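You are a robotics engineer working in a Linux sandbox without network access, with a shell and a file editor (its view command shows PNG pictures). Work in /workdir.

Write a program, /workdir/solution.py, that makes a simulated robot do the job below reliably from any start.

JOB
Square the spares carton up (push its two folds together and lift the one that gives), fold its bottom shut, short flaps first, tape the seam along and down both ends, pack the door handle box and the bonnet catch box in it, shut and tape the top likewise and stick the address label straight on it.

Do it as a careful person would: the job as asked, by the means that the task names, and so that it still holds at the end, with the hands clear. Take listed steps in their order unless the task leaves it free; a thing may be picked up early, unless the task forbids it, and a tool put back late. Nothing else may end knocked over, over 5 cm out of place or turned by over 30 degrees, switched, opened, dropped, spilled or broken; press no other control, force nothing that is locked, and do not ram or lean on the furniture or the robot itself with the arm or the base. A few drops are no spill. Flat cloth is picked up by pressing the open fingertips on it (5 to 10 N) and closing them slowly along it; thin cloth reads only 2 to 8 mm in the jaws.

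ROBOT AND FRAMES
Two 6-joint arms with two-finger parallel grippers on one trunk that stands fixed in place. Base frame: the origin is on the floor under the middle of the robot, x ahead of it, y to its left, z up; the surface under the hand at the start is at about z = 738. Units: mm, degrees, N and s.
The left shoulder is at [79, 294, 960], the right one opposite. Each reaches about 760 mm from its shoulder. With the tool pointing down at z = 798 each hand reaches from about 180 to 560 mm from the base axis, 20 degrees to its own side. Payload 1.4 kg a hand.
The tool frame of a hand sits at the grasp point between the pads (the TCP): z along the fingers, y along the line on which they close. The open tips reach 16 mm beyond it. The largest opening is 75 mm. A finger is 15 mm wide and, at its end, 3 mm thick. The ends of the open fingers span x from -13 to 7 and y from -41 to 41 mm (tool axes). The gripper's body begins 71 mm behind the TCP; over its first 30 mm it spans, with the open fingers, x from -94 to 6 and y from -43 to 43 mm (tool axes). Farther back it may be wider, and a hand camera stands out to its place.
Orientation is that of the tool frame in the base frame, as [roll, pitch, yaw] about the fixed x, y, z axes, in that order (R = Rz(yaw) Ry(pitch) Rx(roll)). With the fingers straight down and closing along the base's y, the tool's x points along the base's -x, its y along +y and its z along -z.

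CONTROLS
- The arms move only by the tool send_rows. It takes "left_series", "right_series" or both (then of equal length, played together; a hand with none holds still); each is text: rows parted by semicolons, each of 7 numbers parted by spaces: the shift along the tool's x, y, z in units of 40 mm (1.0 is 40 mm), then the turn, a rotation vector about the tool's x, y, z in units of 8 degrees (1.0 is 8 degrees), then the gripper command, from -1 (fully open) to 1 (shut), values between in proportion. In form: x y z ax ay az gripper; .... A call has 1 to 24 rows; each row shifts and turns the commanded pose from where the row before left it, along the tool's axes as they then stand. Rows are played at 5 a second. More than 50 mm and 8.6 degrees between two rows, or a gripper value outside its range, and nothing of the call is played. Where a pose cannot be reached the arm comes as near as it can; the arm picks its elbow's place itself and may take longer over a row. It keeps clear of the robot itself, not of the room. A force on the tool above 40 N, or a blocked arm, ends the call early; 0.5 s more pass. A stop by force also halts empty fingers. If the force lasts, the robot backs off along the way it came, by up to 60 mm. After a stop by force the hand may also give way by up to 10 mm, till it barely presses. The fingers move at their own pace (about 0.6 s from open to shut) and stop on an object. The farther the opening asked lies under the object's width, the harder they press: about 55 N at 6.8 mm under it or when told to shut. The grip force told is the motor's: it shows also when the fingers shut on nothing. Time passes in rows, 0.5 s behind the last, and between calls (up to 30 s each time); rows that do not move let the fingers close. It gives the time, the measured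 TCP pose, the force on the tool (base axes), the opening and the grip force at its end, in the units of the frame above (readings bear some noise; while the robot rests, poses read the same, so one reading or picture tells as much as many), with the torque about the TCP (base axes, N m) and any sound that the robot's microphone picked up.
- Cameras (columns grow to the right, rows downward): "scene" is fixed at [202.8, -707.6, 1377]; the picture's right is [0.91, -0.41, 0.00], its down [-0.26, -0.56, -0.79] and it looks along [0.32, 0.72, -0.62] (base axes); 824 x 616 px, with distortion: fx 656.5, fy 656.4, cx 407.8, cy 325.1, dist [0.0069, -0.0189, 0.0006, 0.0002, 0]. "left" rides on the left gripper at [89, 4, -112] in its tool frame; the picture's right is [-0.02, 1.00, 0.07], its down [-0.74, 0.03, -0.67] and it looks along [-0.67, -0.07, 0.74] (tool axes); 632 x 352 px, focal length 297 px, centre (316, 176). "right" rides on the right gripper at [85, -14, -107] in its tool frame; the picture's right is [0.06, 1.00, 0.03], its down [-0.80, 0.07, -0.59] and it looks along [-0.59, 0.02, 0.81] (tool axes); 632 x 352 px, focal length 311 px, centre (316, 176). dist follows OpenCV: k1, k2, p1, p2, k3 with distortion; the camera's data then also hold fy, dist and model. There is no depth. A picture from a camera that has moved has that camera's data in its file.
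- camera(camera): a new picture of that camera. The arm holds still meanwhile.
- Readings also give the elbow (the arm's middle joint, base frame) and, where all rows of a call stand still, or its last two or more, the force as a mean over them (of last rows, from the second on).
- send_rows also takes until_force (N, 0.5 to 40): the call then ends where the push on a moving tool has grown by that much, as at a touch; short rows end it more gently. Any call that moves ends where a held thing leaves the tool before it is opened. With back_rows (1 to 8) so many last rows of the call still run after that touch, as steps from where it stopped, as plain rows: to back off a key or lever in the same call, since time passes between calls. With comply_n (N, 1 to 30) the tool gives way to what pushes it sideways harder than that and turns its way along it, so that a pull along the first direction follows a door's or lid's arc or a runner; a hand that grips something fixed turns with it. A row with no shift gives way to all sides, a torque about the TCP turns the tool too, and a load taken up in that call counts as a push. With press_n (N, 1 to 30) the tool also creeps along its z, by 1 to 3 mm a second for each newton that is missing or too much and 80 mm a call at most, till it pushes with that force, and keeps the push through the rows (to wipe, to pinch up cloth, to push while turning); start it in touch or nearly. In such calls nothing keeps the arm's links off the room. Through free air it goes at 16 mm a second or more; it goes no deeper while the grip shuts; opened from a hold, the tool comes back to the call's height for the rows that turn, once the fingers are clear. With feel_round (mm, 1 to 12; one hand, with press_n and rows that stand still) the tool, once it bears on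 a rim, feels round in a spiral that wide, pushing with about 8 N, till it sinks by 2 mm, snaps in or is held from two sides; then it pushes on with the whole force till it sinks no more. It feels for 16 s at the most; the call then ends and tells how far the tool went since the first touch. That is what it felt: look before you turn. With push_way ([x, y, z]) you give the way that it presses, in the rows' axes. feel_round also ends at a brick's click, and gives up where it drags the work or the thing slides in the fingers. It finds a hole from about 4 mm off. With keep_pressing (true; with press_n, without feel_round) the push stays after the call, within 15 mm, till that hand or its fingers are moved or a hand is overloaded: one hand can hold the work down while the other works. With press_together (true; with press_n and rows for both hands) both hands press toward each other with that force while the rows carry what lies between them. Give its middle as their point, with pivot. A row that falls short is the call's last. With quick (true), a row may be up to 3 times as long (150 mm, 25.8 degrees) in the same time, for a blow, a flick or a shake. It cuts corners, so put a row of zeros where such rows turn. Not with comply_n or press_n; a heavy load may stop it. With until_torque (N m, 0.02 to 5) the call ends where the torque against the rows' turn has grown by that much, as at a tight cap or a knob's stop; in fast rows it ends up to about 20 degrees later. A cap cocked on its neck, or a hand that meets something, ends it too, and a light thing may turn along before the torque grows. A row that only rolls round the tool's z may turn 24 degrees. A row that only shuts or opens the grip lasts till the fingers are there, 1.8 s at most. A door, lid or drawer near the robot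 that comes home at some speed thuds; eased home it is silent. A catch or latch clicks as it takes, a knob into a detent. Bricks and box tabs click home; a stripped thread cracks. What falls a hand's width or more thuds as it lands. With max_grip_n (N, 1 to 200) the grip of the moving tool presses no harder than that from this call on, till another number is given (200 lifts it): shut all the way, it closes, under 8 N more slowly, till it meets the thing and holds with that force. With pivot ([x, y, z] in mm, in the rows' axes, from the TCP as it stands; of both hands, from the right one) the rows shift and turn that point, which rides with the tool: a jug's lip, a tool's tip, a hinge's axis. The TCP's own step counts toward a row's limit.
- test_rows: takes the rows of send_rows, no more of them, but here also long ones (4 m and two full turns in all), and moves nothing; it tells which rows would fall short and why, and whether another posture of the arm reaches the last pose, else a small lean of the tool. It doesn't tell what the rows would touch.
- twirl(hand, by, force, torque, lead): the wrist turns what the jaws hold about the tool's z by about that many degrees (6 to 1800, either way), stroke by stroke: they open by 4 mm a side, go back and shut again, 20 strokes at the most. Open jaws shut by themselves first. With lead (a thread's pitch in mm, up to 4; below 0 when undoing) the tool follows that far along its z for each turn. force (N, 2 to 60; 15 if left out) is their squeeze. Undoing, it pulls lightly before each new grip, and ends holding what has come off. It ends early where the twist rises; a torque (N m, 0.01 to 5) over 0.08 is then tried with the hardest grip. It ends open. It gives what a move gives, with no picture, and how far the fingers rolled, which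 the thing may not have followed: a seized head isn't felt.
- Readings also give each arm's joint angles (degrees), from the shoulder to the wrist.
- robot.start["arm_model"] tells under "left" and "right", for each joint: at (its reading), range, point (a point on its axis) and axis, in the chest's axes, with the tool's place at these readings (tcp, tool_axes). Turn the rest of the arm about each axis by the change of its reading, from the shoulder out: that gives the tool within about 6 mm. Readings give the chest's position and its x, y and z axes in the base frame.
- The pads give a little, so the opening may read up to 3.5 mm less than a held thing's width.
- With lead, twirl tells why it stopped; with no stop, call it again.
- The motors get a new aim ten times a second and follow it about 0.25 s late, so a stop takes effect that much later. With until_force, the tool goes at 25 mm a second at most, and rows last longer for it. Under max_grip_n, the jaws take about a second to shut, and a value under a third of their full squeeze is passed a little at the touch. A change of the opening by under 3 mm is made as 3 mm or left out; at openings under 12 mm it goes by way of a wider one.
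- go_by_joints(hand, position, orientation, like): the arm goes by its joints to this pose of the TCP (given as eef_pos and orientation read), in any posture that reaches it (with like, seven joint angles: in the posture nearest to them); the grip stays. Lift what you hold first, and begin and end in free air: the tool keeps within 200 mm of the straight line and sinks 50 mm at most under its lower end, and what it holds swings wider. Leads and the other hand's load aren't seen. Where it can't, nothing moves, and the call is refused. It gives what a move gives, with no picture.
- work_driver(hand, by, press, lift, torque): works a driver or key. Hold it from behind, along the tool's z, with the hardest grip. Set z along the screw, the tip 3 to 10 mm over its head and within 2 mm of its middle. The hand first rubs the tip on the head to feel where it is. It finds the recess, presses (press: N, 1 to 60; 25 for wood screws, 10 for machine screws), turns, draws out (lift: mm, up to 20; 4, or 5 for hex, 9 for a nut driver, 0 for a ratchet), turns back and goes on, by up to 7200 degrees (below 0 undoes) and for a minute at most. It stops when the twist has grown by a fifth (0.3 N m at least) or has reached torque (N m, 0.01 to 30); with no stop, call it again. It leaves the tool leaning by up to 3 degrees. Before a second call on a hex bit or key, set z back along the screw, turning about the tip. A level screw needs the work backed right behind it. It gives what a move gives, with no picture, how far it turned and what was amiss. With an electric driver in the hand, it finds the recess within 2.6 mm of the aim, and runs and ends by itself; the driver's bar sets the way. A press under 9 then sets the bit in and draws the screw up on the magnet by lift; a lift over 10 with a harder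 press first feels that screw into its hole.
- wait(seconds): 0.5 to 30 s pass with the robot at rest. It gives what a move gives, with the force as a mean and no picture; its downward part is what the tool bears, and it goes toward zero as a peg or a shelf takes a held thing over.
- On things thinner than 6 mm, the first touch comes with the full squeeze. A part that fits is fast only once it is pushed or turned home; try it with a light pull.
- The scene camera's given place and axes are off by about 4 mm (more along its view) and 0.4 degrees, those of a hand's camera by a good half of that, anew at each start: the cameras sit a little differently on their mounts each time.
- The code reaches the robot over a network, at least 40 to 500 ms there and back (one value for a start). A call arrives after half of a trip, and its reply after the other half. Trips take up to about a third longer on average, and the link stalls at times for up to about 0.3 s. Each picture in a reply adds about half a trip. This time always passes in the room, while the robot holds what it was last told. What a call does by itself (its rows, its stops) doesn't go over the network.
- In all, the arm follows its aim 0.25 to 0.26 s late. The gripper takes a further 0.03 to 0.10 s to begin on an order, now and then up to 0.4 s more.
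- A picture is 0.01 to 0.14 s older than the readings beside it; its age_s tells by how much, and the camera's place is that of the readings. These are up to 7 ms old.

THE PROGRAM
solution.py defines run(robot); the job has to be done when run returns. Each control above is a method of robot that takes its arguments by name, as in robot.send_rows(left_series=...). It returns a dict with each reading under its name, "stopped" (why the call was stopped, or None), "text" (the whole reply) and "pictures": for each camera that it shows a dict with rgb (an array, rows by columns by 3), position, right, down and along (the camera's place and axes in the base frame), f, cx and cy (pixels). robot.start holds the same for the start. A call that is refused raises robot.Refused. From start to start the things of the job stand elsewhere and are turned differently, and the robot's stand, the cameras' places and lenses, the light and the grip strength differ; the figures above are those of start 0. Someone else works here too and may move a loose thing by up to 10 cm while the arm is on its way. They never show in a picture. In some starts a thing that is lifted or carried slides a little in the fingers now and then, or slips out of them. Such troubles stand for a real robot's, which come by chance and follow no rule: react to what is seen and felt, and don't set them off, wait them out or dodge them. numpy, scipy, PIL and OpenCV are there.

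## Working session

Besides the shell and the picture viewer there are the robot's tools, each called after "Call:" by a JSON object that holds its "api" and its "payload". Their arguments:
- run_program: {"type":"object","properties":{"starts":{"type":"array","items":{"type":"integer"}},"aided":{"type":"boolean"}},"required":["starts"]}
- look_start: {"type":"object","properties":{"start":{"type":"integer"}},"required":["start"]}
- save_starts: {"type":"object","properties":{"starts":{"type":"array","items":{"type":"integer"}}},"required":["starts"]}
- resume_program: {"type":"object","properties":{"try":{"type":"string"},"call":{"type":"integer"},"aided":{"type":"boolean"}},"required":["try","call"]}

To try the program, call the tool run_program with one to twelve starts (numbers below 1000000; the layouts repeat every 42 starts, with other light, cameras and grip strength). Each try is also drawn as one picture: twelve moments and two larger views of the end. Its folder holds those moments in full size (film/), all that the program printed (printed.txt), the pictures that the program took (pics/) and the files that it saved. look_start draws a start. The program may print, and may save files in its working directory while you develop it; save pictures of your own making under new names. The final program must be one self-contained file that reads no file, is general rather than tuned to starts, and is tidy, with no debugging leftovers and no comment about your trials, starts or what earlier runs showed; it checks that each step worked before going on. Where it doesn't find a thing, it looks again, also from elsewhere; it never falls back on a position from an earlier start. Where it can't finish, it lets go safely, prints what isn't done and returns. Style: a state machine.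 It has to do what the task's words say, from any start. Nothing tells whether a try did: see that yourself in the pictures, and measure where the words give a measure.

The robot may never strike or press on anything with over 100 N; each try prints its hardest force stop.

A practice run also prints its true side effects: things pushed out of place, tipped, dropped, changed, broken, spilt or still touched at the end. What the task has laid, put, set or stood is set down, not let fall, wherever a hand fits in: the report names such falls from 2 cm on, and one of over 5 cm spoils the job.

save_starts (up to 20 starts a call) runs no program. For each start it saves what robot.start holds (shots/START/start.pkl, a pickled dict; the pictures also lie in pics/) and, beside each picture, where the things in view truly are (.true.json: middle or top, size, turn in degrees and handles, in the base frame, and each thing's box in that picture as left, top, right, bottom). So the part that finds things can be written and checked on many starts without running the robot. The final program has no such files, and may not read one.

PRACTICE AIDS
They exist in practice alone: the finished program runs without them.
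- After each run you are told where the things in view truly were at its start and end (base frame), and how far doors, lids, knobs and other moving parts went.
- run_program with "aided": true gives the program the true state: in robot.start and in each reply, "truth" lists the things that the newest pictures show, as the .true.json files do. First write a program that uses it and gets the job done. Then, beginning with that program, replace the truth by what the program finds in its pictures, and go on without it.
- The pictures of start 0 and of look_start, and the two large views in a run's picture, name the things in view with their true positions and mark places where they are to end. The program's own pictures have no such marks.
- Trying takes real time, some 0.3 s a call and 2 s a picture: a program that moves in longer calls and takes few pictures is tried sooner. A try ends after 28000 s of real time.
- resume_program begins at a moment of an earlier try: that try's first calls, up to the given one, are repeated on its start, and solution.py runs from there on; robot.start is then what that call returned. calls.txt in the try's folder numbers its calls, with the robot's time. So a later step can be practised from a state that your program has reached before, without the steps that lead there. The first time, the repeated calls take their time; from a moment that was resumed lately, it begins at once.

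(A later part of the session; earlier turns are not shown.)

```bash
cd /workdir && ls && cat src/dev1.py
```

```text
b.sh
exp
o.sh
p.sh
pics
runs
shots
solution.py
src
start0
tools
v

import pickle, builtins
np.set_printoptions(precision=1, suppress=True, linewidth=170)
_LOG=open('out.txt','w')
def print(*a): builtins.print(*a,file=_LOG,flush=True)
TIP=vec(-3,0,16)
def tip(p,R): return pose(p-R@TIP,R)
NOF=np.zeros(3)
class Rig:
    def __init__(s, robot, sync=False):
        s.robot = robot; s.r = robot.start
        s.cmd = {h: s.at(h) for h in HANDS}
        s.aim = dict(s.cmd); s.force={h:NOF for h in HANDS}; s.point={h:TIP for h in HANDS}; s.load={h:None for h in HANDS}
        s.grip = {h: (s.r[h+'_width'] if s.r[h+'_grasp_force']<5 else 0) for h in HANDS}
        s.calls=[]; s.extra=set()
    def restore(s, st):
        for k in ('cmd','aim','force','point'): setattr(s,k,{h:np.array(v) for h,v in st[k].items()})
        s.grip=st['grip']; s.load=st['load']
    def dump(s):
        d={k:{h:np.round(v,6).tolist() for h,v in getattr(s,k).items()} for k in ('cmd','aim','force','point')}
        d['grip']=dict(s.grip); d['load']=dict(s.load); return d
    def at(s, h):
        return pose(s.r[h+'_eef_pos'], Rotation.from_euler('xyz', s.r[h+'_orientation'], degrees=True).as_matrix())
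    def command(s,h,T,F):
        q,m=joints_for(h,T); assert m>-0.5,(h,T[:3,3],q,m)
        tq=jacobian(h,q,apply(T,s.point[h]))[:,:3]@F
        if s.load[h]: tq=tq+jacobian(h,q,apply(T,s.load[h][1]))[:,2]*s.load[h][0]
        q=np.clip(q+np.degrees(tq/STIFFNESS),JOINT_LOW+0.3,JOINT_HIGH-0.3); q[2]=max(q[2],22)
        return q
    def path(s, step=25, turn=6, **kw):
        ways={h:[(s.aim[h],s.force[h])]+[w if isinstance(w,tuple) else (w,NOF) for w in kw.pop(h)] for h in HANDS if h in kw}
        N=max(len(w) for w in ways.values())
        rows={h:[] for h in ways}; last=dict(s.cmd)
        for i in range(N-1):
            seg={h:(w[min(i,len(w)-1)],w[min(i+1,len(w)-1)]) for h,w in ways.items()}
            n=max(1,max(int(np.ceil(max(apart(a[0],b[0])[0]/step,apart(a[0],b[0])[1]/turn,np.linalg.norm(a[1]-b[1])/2))) for a,b in seg.values()))
            while True:
                out={h:[] for h in ways}
                for h,(a,b) in seg.items():
                    P=pose(s.point[h])
                    for k in range(1,n+1):
                        T=blend(a[0]@P,b[0]@P,k/n)@inv(P); F=a[1]+(b[1]-a[1])*k/n
                        out[h].append((link_frames(h,s.command(h,T,F))[-1],T,F))
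                if all(apart(a,b[0])[0]<48 and apart(a,b[0])[1]<8.4 for h in ways for a,b in zip([last[h]]+[o[0] for o in out[h]],out[h])): break
                n+=1+n//3; assert n<300
            for h in ways: rows[h]+=out[h]; last[h]=out[h][-1][0]
        return s.play(rows,**kw)
    def go(s,**kw):
        return s.path(**{k:([v] if k in HANDS else v) for k,v in kw.items()})
    def swing(s,**goals):
        n=1
        Q={h:(joints_for(h,s.aim[h])[0],joints_for(h,T)[0]) for h,T in goals.items()}
        for h,T in goals.items(): assert joints_for(h,T)[1]>0,(h,joints_for(h,T))
        while True:
            P={h:[link_frames(h,a+(b-a)*k/n)[-1] for k in range(n+1)] for h,(a,b) in Q.items()}
            if all(apart(a,b)[0]<30 and apart(a,b)[1]<7 for p in P.values() for a,b in zip(p,p[1:])): break
            n+=1
        return s.path(step=40,turn=8,**{h:p[1:] for h,p in P.items()})
    def play(s, rows, **kw):
        n = max(len(p) for p in rows.values())
        for i in range(0, n, 24):
            args = {}
            for h, p in rows.items():
                text = []
                for T,A,F in p[i:i+24]:
                    D = inv(s.cmd[h]) @ T
                    v = list(D[:3,3]/40) + list(to_rotvec(D[:3,:3])/8) + [float(np.clip(1-2*s.grip[h]/75,-1,1))]
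                    text.append(' '.join('%.5f' % x for x in v))
                    s.cmd[h],s.aim[h],s.force[h] = T,A,F
                args[h+'_series'] = ';'.join(text)
            s.r = s.robot.send_rows(**args, **kw)
            stop=s.r['stopped']
            for l in s.r['text'].split('\n'):
                if not l.startswith(('left_','right_','chest','clock','left j','right j','stopped','stops so','hardest')): print('  !',l)
            if stop:
                print('STOP', stop[:120])
                for h in rows: s.cmd[h]=s.aim[h]=s.at(h); s.force[h]=NOF
            s.calls.append((s.dump(), {k:v for k,v in s.r.items() if k!='pictures'}))
            if stop: return False
        return True
    def jaws(s,**w):
        s.grip.update(w); return s.go(**{h:(s.aim[h],s.force[h]) for h in w})
    def show(s, tag, hands=HANDS):
        print(tag,'t',s.r['clock'],*[x for h in hands for x in (h[0], apply(s.at(h),s.point[h]).round().astype(int), 'e', (apply(s.at(h),s.point[h])-apply(s.aim[h],s.point[h])).round().astype(int), 'F', np.round(s.r[h+'_force']).astype(int))])
    def pic(s, *cams):
        for cam in cams: r = s.robot.camera(camera=cam)
        return r
    def truth(s, cam=None):
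        r = s.pic(cam) if cam else s.r
        s.T = {t['name'].replace('spares carton ','').replace('spares ',''): t for t in r['truth']}
        return s.T
    def state(s, tag, cam=None):
        T = s.truth(cam)
        c = T.get('carton', {})
        print(tag, 't',s.r['clock'], 'C', c.get('centre'), c.get('yaw'), c.get('tilt'), ' '.join('%s=%.0f' % (''.join(w[0] for w in n.split()), t['now']) for n, t in sorted(T.items()) if abs(t.get('now',0))>1.5 and (n not in ('back wall','right wall') or 'left wall' not in T)))
    def end(s):
        s.r=s.robot.wait(seconds=0.5)
        s.calls.append((s.dump(), {k:v for k,v in s.r.items() if k!='pictures'}))
        pickle.dump(s.calls, open('calls.pkl','wb'))
def cframe(g):
    """Centre of the tube, axes u (length), w (to top), n; and wall angle."""
    T=g.T
    wall=[n for n in ('left wall','right wall','back wall') if n in T][0]
    w=-unit(T[wall]['axis']); th=T[wall]['now'] if wall!='back wall' else 180-T[wall]['now']
    u=sum(sg*unit(T[n]['axis']) for n,sg in (('back bottom flap',1),('back top flap',-1),('front bottom flap',-1),('front top flap',1)) if n in T)
    R=axes(np.cross(u,w),u); d=R@vec(np.cos(np.radians(th)),0,np.sin(np.radians(th)))*75; a=R[:,0]*105
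    c=np.mean([vec(*T[n]['pivot'])-o for n,o in (('left wall',-a+d),('right wall',a-d),('back wall',a+d)) if n in T],0)
    return pose(c,R),th
def cs(a): return np.cos(np.radians(a))
def sn(a): return np.sin(np.radians(a))
def run(robot):
    g=Rig(robot)
    if RESTORE: g.restore(RESTORE)
    try: main(g)
    finally: g.end()
```

```bash
cd /workdir && cat src/kin.py && cat exp/e8.py && cat exp/e7.py && cat b.sh o.sh p.sh && cat tools/dry.py tools/common.py
```

```text
import math

import cv2
import numpy as np
from scipy.optimize import least_squares
from scipy.spatial.transform import Rotation

HANDS = ("left", "right")
X, Y, Z = np.eye(3)


# ---------------------------------------------------------------- geometry

def vec(*values):
    return np.array(values, float)


def unit(v):
    return np.asarray(v, float) / np.linalg.norm(v)


def rot(axis, degrees):
    """Rotation matrix about an axis."""
    x, y, z = unit(axis)
    k = np.array([[0, -z, y], [z, 0, -x], [-y, x, 0]])
    a = math.radians(degrees)
    return np.eye(3) + math.sin(a) * k + (1 - math.cos(a)) * (k @ k)


def from_rotvec(degrees):
    angle = np.linalg.norm(degrees)
    return rot(degrees, angle) if angle > 1e-9 else np.eye(3)


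def to_rotvec(R):
    return Rotation.from_matrix(R).as_rotvec(degrees=True)


def pose(p=(0, 0, 0), R=None):
    T = np.eye(4)
    T[:3, 3] = p
    if R is not None:
        T[:3, :3] = R
    return T


def inv(T):
    return pose(-T[:3, :3].T @ T[:3, 3], T[:3, :3].T)


def apply(T, points):
    return np.asarray(points, float) @ T[:3, :3].T + T[:3, 3]


def axes(z, x):
    """The orientation with this z axis whose x axis is nearest to x."""
    z = unit(z)
    x = unit(np.asarray(x, float) - z * np.dot(x, z))
    return np.column_stack([x, np.cross(z, x), z])


def shifted(T, shift):
    return pose(T[:3, 3] + shift, T[:3, :3])


def blend(A, B, t):
    turn = to_rotvec(A[:3, :3].T @ B[:3, :3])
    return pose(A[:3, 3] + t * (B[:3, 3] - A[:3, 3]), A[:3, :3] @ from_rotvec(t * turn))


def apart(A, B):
    """Distance (mm) and angle (degrees) between two poses."""
    return (np.linalg.norm(A[:3, 3] - B[:3, 3]),
            np.linalg.norm(to_rotvec(A[:3, :3].T @ B[:3, :3])))


def wrap(degrees, period=360):
    return (degrees + period / 2) % period - period / 2


def heading(v):
    return math.degrees(math.atan2(v[1], v[0]))


# ---------------------------------------------------------------- arm kinematics
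# Joints, alike for both arms: base yaw, shoulder, elbow, wrist pitch, wrist yaw, roll.

BASE = {"left": vec(60, 300, 960), "right": vec(60, -300, 960)}
JOINT_AXES = (Z, Y, Y, Y, X, -Z)
JOINT_ZERO = vec(0, 0, 90, 90, 0, 0)
LINKS = (vec(20, 0, 0), vec(0, 0, 264), vec(245, 0, 60), vec(0, 0, -74), vec(0, 0, 0),
         vec(-44, 0, -166.3))
TOOL_DOWN = np.diag([-1.0, 1.0, -1.0])
JOINT_LOW = vec(-145, -88, 2, -88, -88, -118)
JOINT_HIGH = vec(145, 118, 175, 88, 88, 118)


def link_frames(hand, q):
    """The frame of each link at its joint, and last the tool's."""
    p, R, frames = BASE[hand], np.eye(3), []
    for angle, axis, link in zip(q - JOINT_ZERO, JOINT_AXES, LINKS):
        R = R @ rot(axis, angle)
        frames.append(pose(p, R))
        p = p + R @ link
    return frames + [pose(p, R @ TOOL_DOWN)]


def joints_for(hand, T):
    """Elbow-up joint angles of a tool pose, and their least distance from a limit."""
    R = T[:3, :3] @ TOOL_DOWN
    wrist = T[:3, 3] - R @ LINKS[5] - BASE[hand]
    base = heading(wrist)
    R = rot(Z, -base) @ R
    side = math.asin(np.clip(-R[1, 2], -1, 1))
    pitch = math.atan2(R[0, 2], R[2, 2])
    roll = -math.atan2(R[1, 0], R[1, 1])
    out = math.hypot(wrist[0], wrist[1]) - 20 + 74 * math.sin(pitch)
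    up = wrist[2] + 74 * math.cos(pitch)
    fore, span = math.hypot(245, 60), math.hypot(out, up)
    bend = math.acos(np.clip((span ** 2 - 264 ** 2 - fore ** 2) / (2 * 264 * fore), -1, 1))
    shoulder = math.degrees(math.atan2(out, up)
                            - math.atan2(fore * math.sin(bend), 264 + fore * math.cos(bend)))
    elbow = math.degrees(bend + math.atan2(60, 245))
    q = vec(base, shoulder, elbow, wrap(math.degrees(pitch) + 180 - shoulder - elbow),
            math.degrees(side), math.degrees(roll))
    return q, min((q - JOINT_LOW).min(), (JOINT_HIGH - q).min(), 264 + fore - 3 - span)


STIFFNESS = vec(80, 80, 80, 10, 10, 10)     # N m per radian


def jacobian(hand, q, point):
    """Motion of a point of the tool (m per radian) and its turn, for each joint."""
    frames = link_frames(hand, q)
    turn = np.array([F[:3, :3] @ a for F, a in zip(frames, JOINT_AXES)])
    arm = np.array([point - F[:3, 3] for F in frames[:6]]) / 1000
    return np.hstack([np.cross(turn, arm), turn])


def pushing(hand, T, force, point=None):
    """The pose to command so that the soft arm rests at T while it exerts this force."""
    q = joints_for(hand, T)[0]
    torque = jacobian(hand, q, T[:3, 3] if point is None else point)[:, :3] @ force
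    return link_frames(hand, q + np.degrees(torque / STIFFNESS))[-1]

def square(g):
    g.grip={'left':0,'right':0}
    T=g.truth('scene'); c=T['carton']; zt=c['foot_top_z'][0]
    F=pose(c['centre'][:2]+[zt],rot(Z,c['yaw'])); u=F[:3,0]; w=F[:3,1]
    zl=-Z+u*1.1+w*0.3; zr=-Z-u*0.8+w*0.2
    RL=axes(zl, np.cross(zl,Z)); RR=axes(zr, -np.cross(zr,Z))
    L=apply(F,vec(-122,0,0)); R=apply(F,vec(272,0,0))
    g.go(left=tip(L+Z*60,RL),right=tip(R+Z*60,RR))
    g.go(left=tip(L+Z*20,RL),right=tip(R+Z*20,RR))
    g.go(left=tip(L-Z*25,RL),until_force=6,step=4)
    g.go(right=tip(R-Z*25,RR),until_force=6,step=4)
    zl=g.at('left')[2,3]-tip(L,RL)[2,3]; zr=g.at('right')[2,3]-tip(R,RR)[2,3]
    print(zl,zr)
    L+=Z*zl; R+=Z*(zr+9)
    g.go(left=tip(L+u*8,RL),right=tip(R-u*8,RR))
    L+=u*22; R-=u*22
    def at(a,f,fz=0):
        p=apply(F,vec(100+150*cs(a),0,zr+2+150*sn(a))); d=unit(p-L)
        return (tip(L,RL),u*f),(tip(p,RR),-u*f-Z*fz)
    g.go(left=(tip(L,RL),u*8),right=(tip(R,RR),-u*8),step=4)
    for seq in ([(8,10),(9,14)],[(15,12),(25,7),(40,4),(55,3),(70,3),(85,3)],[(100,2,1),(112,1,3)]):
        W=[at(*x) for x in seq]
        g.path(left=[x[0] for x in W],right=[x[1] for x in W],step=8); g.show(seq[-1]); g.state('')
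    g.go(right=at(112,0,4)[1])
    g.path(left=[tip(L,RL),tip(L-u*30+Z*15,RL),tip(L-u*120+Z*110,RL)],step=15); g.state('left away'); g.show('')
    for a in (125,140):
        g.go(right=at(a,0,3)[1],step=8); g.state(a); g.show('',['right'])
    for k in range(2):
        g.path(right=[at(a,0,3)[1] for a in (125,112,125,140)],step=10); g.state('cycle')
    g.path(right=[at(a,0,f)[1] for a,f in ((125,2),(110,1),(100,0))],step=10); g.state('back')
    g.go(right=shifted(g.aim['right'],Z*30+u*80)); g.state('free','scene')
def trunnion(F,psi,beta,gap,side):
    """F: carton frame with x = u; pitch psi about u from straight down."""
    u=unit(F[:3,0]*vec(1,1,0)); w=np.cross(Z,u); d=-Z*cs(psi)+w*sn(psi); i=u*side
    return tip(F[:3,3]-i*(108.4+gap),axes(i*cs(beta)+d*sn(beta),i*sn(beta)-d*cs(beta)))
def flip(g,z1,lift,p0=80,p1=-10,dst=None):
    F,th=cframe(g); u=unit(F[:3,0]*vec(1,1,0))
    S={'left':1,'right':-1}
    def both(F,psi,gap,f=0): return {h:(trunnion(F,psi,35,gap,s),u*s*f) for h,s in S.items()}
    g.swing(**{h:v[0] for h,v in both(shifted(F,Z*80),p0,60).items()})
    g.go(**both(F,p0,30)); g.go(**both(F,p0,3),step=8); g.go(**both(F,p0,3,6)); g.show('press'); g.state('press','scene')
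    E=pose(list(F[:2,3] if dst is None else dst)+[z1],F[:3,:3])
    W=[both(shifted(blend(F,E,t),Z*lift*l),p0+(p1-p0)*t,3,6) for t,l in ((0,.7),(.25,1),(.5,1),(.75,1),(1,.5))]
    g.path(**{h:[x[h] for x in W] for h in HANDS},step=12,turn=4); g.show('turned'); g.state('turned','scene')
    g.go(**both(E,p1,3,6),step=5); g.state('down')
    g.go(**both(E,p1,3,0)); g.go(**both(E,p1,50,0),step=12); g.state('free','scene')
def main(g):
    square(g)
    g.grip={'left':70,'right':70}
    flip(g,738+127,55,dst=(420,-150))

def gun(g,tag,cam=None):
    T=g.truth(cam,tag); t=T.get('blue tape gun')
    print(tag,'gun',t and (t['centre'],t['yaw'],t['tilt'],t['handles'],t['foot_top_z']),'pred',(g.at('right')@inv(G))[:3,3], [n for n in T if 'flap' not in n and 'wall' not in n and n not in KNOWN], [l for l in g.r['text'].split('\n') if not l.startswith(('left_','right_','chest','clock','left j','right j'))])
KNOWN=('carton','inside','door handle box','bonnet catch box','address label','label feeder','leaflet','blue tape gun')
TH=30
G=pose([-58,-17,2],rot(Y,-TH)@TOOL_DOWN)
ROLLER=vec(141,-50,0)
def work(p,phi,az=0):
    t=-(rot(Z,az)@X); hd=t*np.cos(np.radians(phi))+Z*np.sin(np.radians(phi))
    R=axes(np.cross(Z,t),-hd)
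    return pose(p-R@ROLLER,R)@G
def run(robot):
    g = Rig(robot)
    A=pose([487,-555,767],rot(Z,-15))@G
    g.grip['right']=60
    g.move(right=shifted(A,Z*150)); g.move(right=shifted(A,Z*50)); gun(g,'over','right')
    g.move(right=A,step=10); settle(g,1,right=A); g.show('at',['right'])
    g.grip['right']=0; g.move(right=g.cmd['right']); g.show('grip',['right']); gun(g,'grip','right')
    g.move(right=shifted(A,Z*200),step=12); g.show('lift',['right']); print(g.r['right_moment']); gun(g,'lift')
    g.grip['left']=0
    RL=axes(vec(0.4,-0.8,-1),-X); L=vec(400,-80,748)
    g.joint_move('right',work(vec(440,-250,830),60)); g.show('work',['right']); gun(g,'work','right')
    g.move(left=tip(L+Z*60,RL)); g.move(left=pushing('left',tip(L,RL),-Z*10),step=8); g.pic('left',''); gun(g,'w','scene')
    for z in (790,775,765,755,745):
        g.move(right=work(vec(440,-250,z),60),step=4); g.show('down%d'%z,['right']); gun(g,'')
    g.pic('left',''); g.pic('right','')
    for x in (410,380,350,320):
        g.move(right=work(vec(x,-250,745),60),step=5); g.show('x%d'%x,['right']); gun(g,'')
    g.pic('left',''); g.pic('right',''); gun(g,'','scene')
    for z in (775,800,830):
        g.move(right=work(vec(320,-250,z),60),step=4); g.show('up%d'%z,['right']); gun(g,'')
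    g.pic('left',''); g.pic('right',''); gun(g,'','scene')
    g.end()
# sh b.sh EXP START   |   sh b.sh EXP RUNNUM CLOCK  (resume)
python3 - "$@" <<'P'
import sys,pickle,glob,os
a=sys.argv; st=None; arg=a[2]
if len(a)>3:
    d=glob.glob('runs/%03d_*'%int(a[2]))[0]
    C=pickle.load(open(d+'/calls.pkl','rb'))
    st,r=min(C,key=lambda c:abs(c[1]['clock']-float(a[3])))
    L=[l.split() for l in open(d+'/calls.txt') if 'camera' not in l]
    n=min(L,key=lambda l:abs(float(l[1])-r['clock']))
    print('resume',d[5:],'call',n,r['clock'])
    r['pictures']={}; pickle.dump(r,open('/tmp/s.pkl','wb')); arg='/tmp/s.pkl'
src=open('src/kin.py').read()+open('src/dev1.py').read()+'RESTORE=%r\n'%(st,)+''.join(open('exp/%s.py'%e).read() for e in a[1].split(','))
open('solution.py','w').write(src)
os.system('python3 tools/dry.py '+arg+'; date')
P
d=$(ls -d runs/* | tail -1); grep -v "changed by as much" $d/out.txt | sed 's/ w 0.0//g; s/\.0\b//g' | tr -s ' ' | cut -c1-${1:-200}
d=$(ls -d runs/* | tail -1); python3 - $d "$@" <<'P'
exec(open('tools/common.py').read())
fs=sorted(glob.glob(sys.argv[1]+'/pics/*.png'))
fs=[f for f in fs if not os.path.basename(f).startswith('000')]
sel=eval('fs['+(sys.argv[2] if len(sys.argv)>2 else ':')+']')
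ims=[cv2.imread(f) for f in sel]
ims=[cv2.resize(i,(471,352),interpolation=cv2.INTER_AREA) if i.shape[0]>400 else i for i in ims]
mont(ims,int(sys.argv[3]) if len(sys.argv)>3 else 3,'v/a.png',float(sys.argv[4]) if len(sys.argv)>4 else 1,[os.path.basename(f)[:-4] for f in sel])
P
"""Kinematic dry run: python3 tools/dry.py START | path/to/last.pkl"""
exec(open('/workdir/tools/common.py').read())
import runpy,io,contextlib
class Mock:
    class Refused(Exception): pass
    def __init__(s,a):
        if a.isdigit():
            st,T=load(int(a)); st['truth']=list(T.values())
        else: st=pickle.load(open(a,'rb'))
        s.start=st; s.r=dict(st); s.n=0
        s.T={h:pose(st[h+'_eef_pos'],Rotation.from_euler('xyz',st[h+'_orientation'],degrees=True).as_matrix()) for h in HANDS}
    def rep(s):
        s.n+=1; s.r=dict(s.r); s.r['stopped']=None
        for h in HANDS:
            s.r[h+'_eef_pos']=s.T[h][:3,3].tolist(); s.r[h+'_orientation']=Rotation.from_matrix(s.T[h][:3,:3]).as_euler('xyz',degrees=True).tolist()
        return s.r
    def send_rows(s,**kw):
        for h in HANDS:
            if h+'_series' in kw:
                for row in kw[h+'_series'].split(';'):
                    v=np.array(row.split(),float); k=3 if kw.get('quick') else 1
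                    assert np.linalg.norm(v[:3])*40<50*k and np.linalg.norm(v[3:6])*8<8.6*k,v
                    s.T[h]=s.T[h]@pose(v[:3]*40,from_rotvec(v[3:6]*8)); s.r[h+'_width']=(1-v[6])*37.5
        return s.rep()
    def go_by_joints(s,hand,position,orientation,like=None):
        s.T[hand]=pose(position,Rotation.from_euler('xyz',orientation,degrees=True).as_matrix()); return s.rep()
    def wait(s,**k): return s.rep()
    def camera(s,**k): return s.rep()
m=Mock(sys.argv[1]); os.chdir('/tmp')
out=io.StringIO()
try:
    with contextlib.redirect_stdout(out): runpy.run_path('/workdir/solution.py')['run'](m)
    print('dry ok',m.n,'calls')
except BaseException as e:
    import traceback; print(out.getvalue()[-400:]); print(''.join(traceback.format_exc().splitlines(True)[-12:]))
import sys,pickle,json,glob,os
sys.path.insert(0,'/workdir/tools')
from mont import mont
exec(open('/workdir/src/kin.py').read())
np.set_printoptions(precision=1,suppress=True,linewidth=170)
def load(s):
    st=pickle.load(open(f'/workdir/shots/{s}/start.pkl','rb'))
    T={}
    for c in ['scene','right','left']:
        for t in json.load(open(f'/workdir/shots/{s}/pics/000_{c}.true.json'))['things']: T[t['name']]=t
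    return st,T
def loadpic(f):
    P=json.load(open(f[:-4]+'.json')); P={k:(np.array(v) if isinstance(v,list) else v) for k,v in P.items()}
    P['rgb']=cv2.imread(f)[:,:,::-1].copy(); return P
def proj(P,pts):
    d=np.asarray(pts,float)-P['position']
    z=d@P['along']; z=np.where(z<1,np.nan,z); x=d@P['right']/z; y=d@P['down']/z
    if 'dist' in P:
        k1,k2,p1,p2,k3=P['dist']; r2=x*x+y*y; r2=np.where(r2>1.2,np.nan,r2); s=1+k1*r2+k2*r2*r2+k3*r2**3
        x,y=x*s+2*p1*x*y+p2*(r2+2*x*x),y*s+p1*(r2+2*y*y)+2*p2*x*y
    return np.stack([P['cx']+P['f']*x,P['cy']+P.get('fy',P['f'])*y],-1)
def ray(P,uv):
    uv=np.asarray(uv,float).reshape(-1,1,2)
    K=np.array([[P['f'],0,P['cx']],[0,P.get('fy',P['f']),P['cy']],[0,0,1]])
    n=cv2.undistortPoints(uv,K,np.array(P.get('dist',np.zeros(5)),float)).reshape(-1,2)
    return n[:,:1]*P['right']+n[:,1:]*P['down']+P['along']
def back(P,uv,z):
    d=ray(P,uv); return P['position']+d*((z-P['position'][2])/d[:,2:])
def topdown(P,z,x0=-100,x1=1100,y0=-1000,y1=700,res=4):
    xs=np.arange(x1,x0,-res); ys=np.arange(y1,y0,-res)
    G=np.stack(list(np.meshgrid(xs,ys,indexing='ij'))+[np.full((len(xs),len(ys)),z)],-1)
    uv=np.nan_to_num(proj(P,G),nan=-99).astype(np.float32)
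    return cv2.remap(P['rgb'][:,:,::-1].copy(),uv[...,0],uv[...,1],cv2.INTER_CUBIC if res<1.5 else cv2.INTER_LINEAR)
```

Call:
{"api": "run_program", "payload": {"starts": [13], "aided": true}}

```text
start 13: the program crashed; ended at 44 s after 22 calls; force stops 0; side effects: none; picture: runs/014_start13/film.png
truly, at the start (base frame, mm): spares carton middle [394.0, -155.0, 740.0], turned -100.0 degrees; door handle box middle [347.0, 103.0, 755.0], turned -130.0 degrees; spares carton inside top [350.0, -148.0, 817.0], turned -100.0 degrees; bonnet catch box middle [358.0, 258.0, 756.0], turned 29.0 degrees; address label middle [545.0, 205.0, 814.0], turned -101.0 degrees; spares carton left bottom flap middle [316.0, -111.0, 747.0], turned to 0.0 degrees (shut 90.0, open 0.0); spares carton front bottom flap middle [307.0, -140.0, 740.0], turned to 0.0 degrees (shut 90.0, open 0.0); label feeder middle [571.0, 199.0, 776.0], turned -101.0 degrees; spares carton left wall middle [399.0, -126.0, 747.0], turned to 2.0 degrees (shut 90.0, open 0.0); spares carton back bottom flap middle [281.0, -288.0, 749.0], turned to 0.0 degrees (shut 90.0, open 0.0); spares carton right bottom flap middle [280.0, -318.0, 743.0], turned to -0.0 degrees (shut 90.0, open 0.0); spares carton back wall middle [368.0, -303.0, 749.0], turned to 178.0 degrees (shut 90.0, open 0.0); spares carton left top flap middle [483.0, -140.0, 747.0], turned to 0.0 degrees (shut 90.0, open 0.0); spares carton front top flap middle [482.0, -171.0, 740.0], turned to 0.0 degrees (shut 90.0, open 0.0); spares carton right wall middle [363.0, -333.0, 743.0], turned to 2.0 degrees (shut 90.0, open 0.0); spares carton back top flap middle [456.0, -318.0, 749.0], turned to 0.0 degrees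 (shut 90.0, open 0.0)
truly, at the end (base frame, mm): spares carton middle [403.0, -132.0, 740.0], turned -102.0 degrees; door handle box middle [347.0, 103.0, 755.0], turned -130.0 degrees; bonnet catch box middle [358.0, 258.0, 756.0], turned 29.0 degrees; address label middle [545.0, 205.0, 814.0], turned -101.0 degrees; spares carton right wall middle [365.0, -309.0, 743.0], turned to 2.0 degrees (shut 90.0, open 0.0); spares carton left wall middle [409.0, -103.0, 747.0], turned to 2.0 degrees (shut 90.0, open 0.0); spares carton back wall middle [371.0, -279.0, 749.0], turned to 178.0 degrees (shut 90.0, open 0.0); spares carton right bottom flap middle [282.0, -291.0, 743.0], turned to -0.0 degrees (shut 90.0, open 0.0); spares carton left top flap middle [492.0, -121.0, 747.0], turned to 0.0 degrees (shut 90.0, open 0.0); spares carton back bottom flap middle [284.0, -260.0, 749.0], turned to 0.0 degrees (shut 90.0, open 0.0); spares carton left bottom flap middle [326.0, -85.0, 747.0], turned to 0.0 degrees (shut 90.0, open 0.0); spares carton right top flap middle [448.0, -326.0, 743.0], turned to -0.0 degrees (shut 90.0, open 0.0); spares carton back top flap middle [458.0, -298.0, 749.0], turned to 0.0 degrees (shut 90.0, open 0.0); spares carton front top flap middle [489.0, -151.0, 740.0], turned to 0.0 degrees (shut 90.0, open 0.0); spares carton front bottom flap middle [316.0, -114.0, 740.0], turned to 0.0 degrees (shut 90.0, open 0.0); leaflet middle [674.0, -136.0, 871.0], turned -93.0 degrees
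truly, parts that move: spares carton left bottom flap turns from 90 (shut) to 0 (open) degrees: 0 at the start, 0 to 0 on the way, 0 at the end; spares carton front bottom flap turns from 90 (shut) to 0 (open) degrees: 0 at the start, 0 to 0 on the way, 0 at the end; spares carton left wall turns from 90 (shut) to 0 (open) degrees: 2 at the start, 2 to 2 on the way, 2 at the end; spares carton back bottom flap turns from 90 (shut) to 0 (open) degrees: 0 at the start, 0 to 0 on the way, 0 at the end; spares carton right bottom flap turns from 90 (shut) to 0 (open) degrees: -0 at the start, -0 to -0 on the way, -0 at the end; spares carton back wall turns from 90 (shut) to 0 (open) degrees: 178 at the start, 178 to 178 on the way, 178 at the end; spares carton left top flap turns from 90 (shut) to 0 (open) degrees: 0 at the start, 0 to 0 on the way, 0 at the end; spares carton front top flap turns from 90 (shut) to 0 (open) degrees: 0 at the start, 0 to 0 on the way, 0 at the end
Traceback (most recent call last):
  File "solution.py", line 258, in run
    try: main(g)
         ~~~~^^^
  File "solution.py", line 311, in main
    flip(g,738+127,55,dst=(420,-150))
    ~~~~^^^^^^^^^^^^^^^^^^^^^^^^^^^^^
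  File "solution.py", line 302, in flip
    g.go(**both(F,p0,30)); g.go(**both(F,p0,3),step=8); g.go(**both(F,p0,3,6)); g.show('press'); g.state('press','scene')
    ~~~~^^^^^^^^^^^^^^^^^
  File "solution.py", line 193, in go
    return s.path(**{k:([v] if k in HANDS else v) for k,v in kw.items()})
           ~~~~~~^^^^^^^^^^^^^^^^^^^^^^^^^^^^^^^^^^^^^^^^^^^^^^^^^^^^^^^^
  File "solution.py", line 187, in path
    out[h].append((link_frames(h,s.command(h,T,F))[-1],T,F))
                                 ~~~~~~~~~^^^^^^^
  File "solution.py", line 169, in command
    q,m=joints_for(h,T); assert m>-0.5,(h,T[:3,3],q,m)
                                ^^^^^^
AssertionError: ('left', array([410.2, -42.2, 786.8]), array([-27.8,  68.4, 118.4, -89.4, -39.5, -93.5]), np.float64(-1.39296619164962))
```

```bash
cd /workdir && sh o.sh; ls exp runs; cat exp/e6.py | head -70; cat runs/011*/out.txt | cut -c1-200 | head -40
```

```text
8.449912425667435 7.555732003032631
(9, 14) t 12.8 l [ 387 -100 778] e [-24 -44 32] F [ 0 -1 0] r [ 340 -343 795] e [-11 56 24] F [-1 1 1]
 t 12.8 C [402, -135, 740] -102 0 lw=2
(85, 3) t 19.3 l [407 -68 755] e [ -4 -11 8] F [ 0 -1 0] r [ 372 -256 899] e [-2 10 2] F [ 2 -1 -1]
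 t 19.3 C [402, -135, 740] -102 0 lw=2
(112, 1, 3) t 21.7 l [409 -64 755] e [-2 -8 8] F [0 0 0] r [ 382 -200 877] e [ -5 -2 -10] F [-1 0 1]
 t 21.7 C [402, -135, 740] -102 0 lw=2
left away t 25.8 C [403, -132, 740] -102 0 lw=2
 t 25.8 l [430 62 851] e [-2 0 -5] F [-2 0 0] r [ 380 -205 871] e [ -6 -7 -16] F [ 0 0 -1]
125 t 27.4 C [403, -132, 740] -102 0 lw=2
 t 27.4 r [ 386 -174 858] e [ -5 -5 -13] F [ 0 -1 0]
140 t 29 C [403, -132, 740] -102 0 lw=2
 t 29 r [ 390 -147 830] e [ -7 -6 -14] F [-1 -1 0]
cycle t 32.8 C [403, -132, 740] -102 0 lw=2
cycle t 36.5 C [403, -132, 740] -102 0 lw=2
back t 39.4 C [403, -132, 740] -102 0 lw=2
free t 40.8 C [403, -132, 740] -102 0 lw=2
exp:
e1.py
e2.py
e3.py
e4.py
e5.py
e6.py
e7.py
e8.py

runs:
002_start1
005_start15
006_start39
007_start0
008_start0
009_start13
010_start13
011_start13
012_start13
013_start13
014_start13

def run(robot):
    g = Rig(robot)
    print(robot.start['text'][-300:])
    g.grip={'left':0,'right':0}
    g.state('start'); 
    g.r=robot.wait(seconds=30); g.state('held30',None); g.show('held')
    resync(g); g.show('sync'); g.state('sync',None)
    F=cframe(g); u=unit(F[:3,0]*vec(1,1,0)); w=np.cross(Z,u)
    P=g.cmd['right']
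    for d in (30,60,90,120,150,180):
        g.move(right=shifted(P,u*d-Z*d*0.1),step=8); g.state('rel%d'%d,None); g.show('',['right'])
    g.r=robot.wait(seconds=30); g.state('free30',None)
    RR=P[:3,:3]
    for d in (150,120,90,60,30,0):
        g.move(right=shifted(P,u*d-Z*d*0.1),step=8); g.state('again%d'%d,None); g.show('',['right'])
    g.move(right=shifted(P,u*180),step=8); g.state('rel',None)
    # roll it over by the top wall
    F=cframe(g); F=pose(F[:3,3]*vec(1,1,0)+Z*741.5,axes(Z,F[:3,0])); u=F[:3,0]; w=F[:3,1]
    a0=g.T['left wall']['now']
    g.move(left=shifted(g.cmd['left'],-u*30+Z*30)); g.move(left=shifted(g.cmd['left'],-u*150+Z*250))
    RD=axes(-Z+w*0.35,-w)
    def top(a,d=0): return apply(F,vec(150*np.cos(np.radians(a)),0,150*np.sin(np.radians(a))+3.4+d))
    g.move(right=shifted(g.cmd['right'],Z*60))
    g.move(right=tip(top(a0,25),RD))
    g.move(right=tip(top(a0,-10),RD),step=5); g.state('ontop'); g.show('',['right'])
    for a in (70,90,110,130,150,170):
        g.play({'right':[tip(top(b,-10),RD) for b in np.linspace(a0,a,10)]}); a0=a; g.state('roll%d'%a,None); g.show('',['right'])
    g.move(right=shifted(g.cmd['right'],Z*190),step=8); g.state('rel')
    g.r=robot.wait(seconds=20); g.state('free20',None)
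    g.end()
STOP stopped in row 7 (left hand): the force on the tool changed by as much as was asked; the c
STOP stopped in row 8 (right hand): the force on the tool changed by as much as was asked; the 
H 0 5 7.9354252596847346 8.555732003032631
-0.5
push0 l [410 -43 759] e [0.  0.4 3. ] F [-1  1  0] w 0.0
push0 r [ 345 -416  763] e [-1.2 -2.6 -4.4] F [ 0 -1 -1] w 0.0
 carton [395.0, -152.0, 740.0] -100.0 0 lw=2.0
push4 l [411 -45 760] e [ 5.4 13.9 -7.1] F [0 5 2] w 0.0
push4 r [ 345 -415  764] e [  2.  -18.7  -9.8] F [ 0 -5  0] w 0.0
 carton [396.0, -153.0, 740.0] -101.0 0 lw=2.0
push8 l [411 -46 760] e [ 11.3  27.5 -17.2] F [2 8 2] w 0.0
push8 r [ 345 -414  765] e [  4.8 -34.  -16.9] F [-2 -8  0] w 0.0
 carton [396.0, -153.0, 740.0] -101.0 0 lw=2.1
push8 l [411 -46 760] e [ 11.2  27.6 -17.3] F [2 8 2] w 0.0
push8 r [ 344 -413  777] e [  3.9 -33.  -19.7] F [-2 -8 -1] w 0.0
 carton [396.0, -153.0, 744.0] -101.0 2 lw=2.3
push12 l [411 -48 761] e [ 17.8  40.4 -28. ] F [ 3 11  2] w 0.0
push12 r [ 342 -411  781] e [  4.5 -45.9 -23.5] F [ -2 -10   0] w 0.0
 carton [395.0, -153.0, 740.0] -101.0 0 lw=8.2
pushed carton [395.0, -153.0, 740.0] -101.0 0 lw=8.2
arc15 l [411 -46 760] e [ 11.7  27.6 -17.5] F [1 8 1] w 0.0
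arc15 r [ 343 -410  786] e [  1.1 -36.3 -20.8] F [-2 -9 -1] w 0.0
 carton [396.0, -153.0, 741.0] -101.0 0 lw=9.0
arc25 l [412 -44 760] e [ 7.2 15.  -7. ] F [0 6 2] w 0.0
arc25 r [ 348 -408  806] e [  1.6 -26.2 -15.2] F [ 0 -6 -1] w 0.0
 carton [398.0, -152.0, 747.0] -101.0 4 lw=9.0
arc35 l [413 -42 760] e [ 5.3  9.2 -1.7] F [2 3 2] w 0.0
arc35 r [ 352 -404  824] e [  2.2 -25.9 -13. ] F [-1 -6  0] w 0.0
 carton [399.0, -150.0, 752.0] -100.0 7 lw=9.0
arc45 l [414 -39 759] e [5.5 8.3 0.3] F [-1  5  4] w 0.0
arc45 r [ 357 -397  840] e [  4.2 -31.5 -12.3] F [ 0 -8  1] w 0.0
 carton [402.0, -147.0, 757.0] -99.0 9 lw=9.0
arc60 l [415 -37 758] e [ 6.5  9.9 -0.1] F [0 4 2] w 0.0
arc60 r [ 365 -364  864] e [  7.  -28.   -7.5] F [-1 -8  4] w 0.0
 carton [404.0, -147.0, 740.0] -99.0 0 lw=44.3
arc75 l [416 -37 758] e [ 6.7 10.  -0.2] F [0 4 3] w 0.0
arc75 r [ 374 -316  897] e [  9.3 -14.4  14.6] F [-2 -7 12] w 0.0
 carton [404.0, -147.0, 741.0] -99.0 1 lw=68.7
arc90 l [416 -37 758] e [ 6.6 10.  -0.2] F [0 5 3] w 0.0
arc90 r [ 383 -258  908] e [11.8  6.1 23.6] F [ 0 -1  9] w 0.0
```

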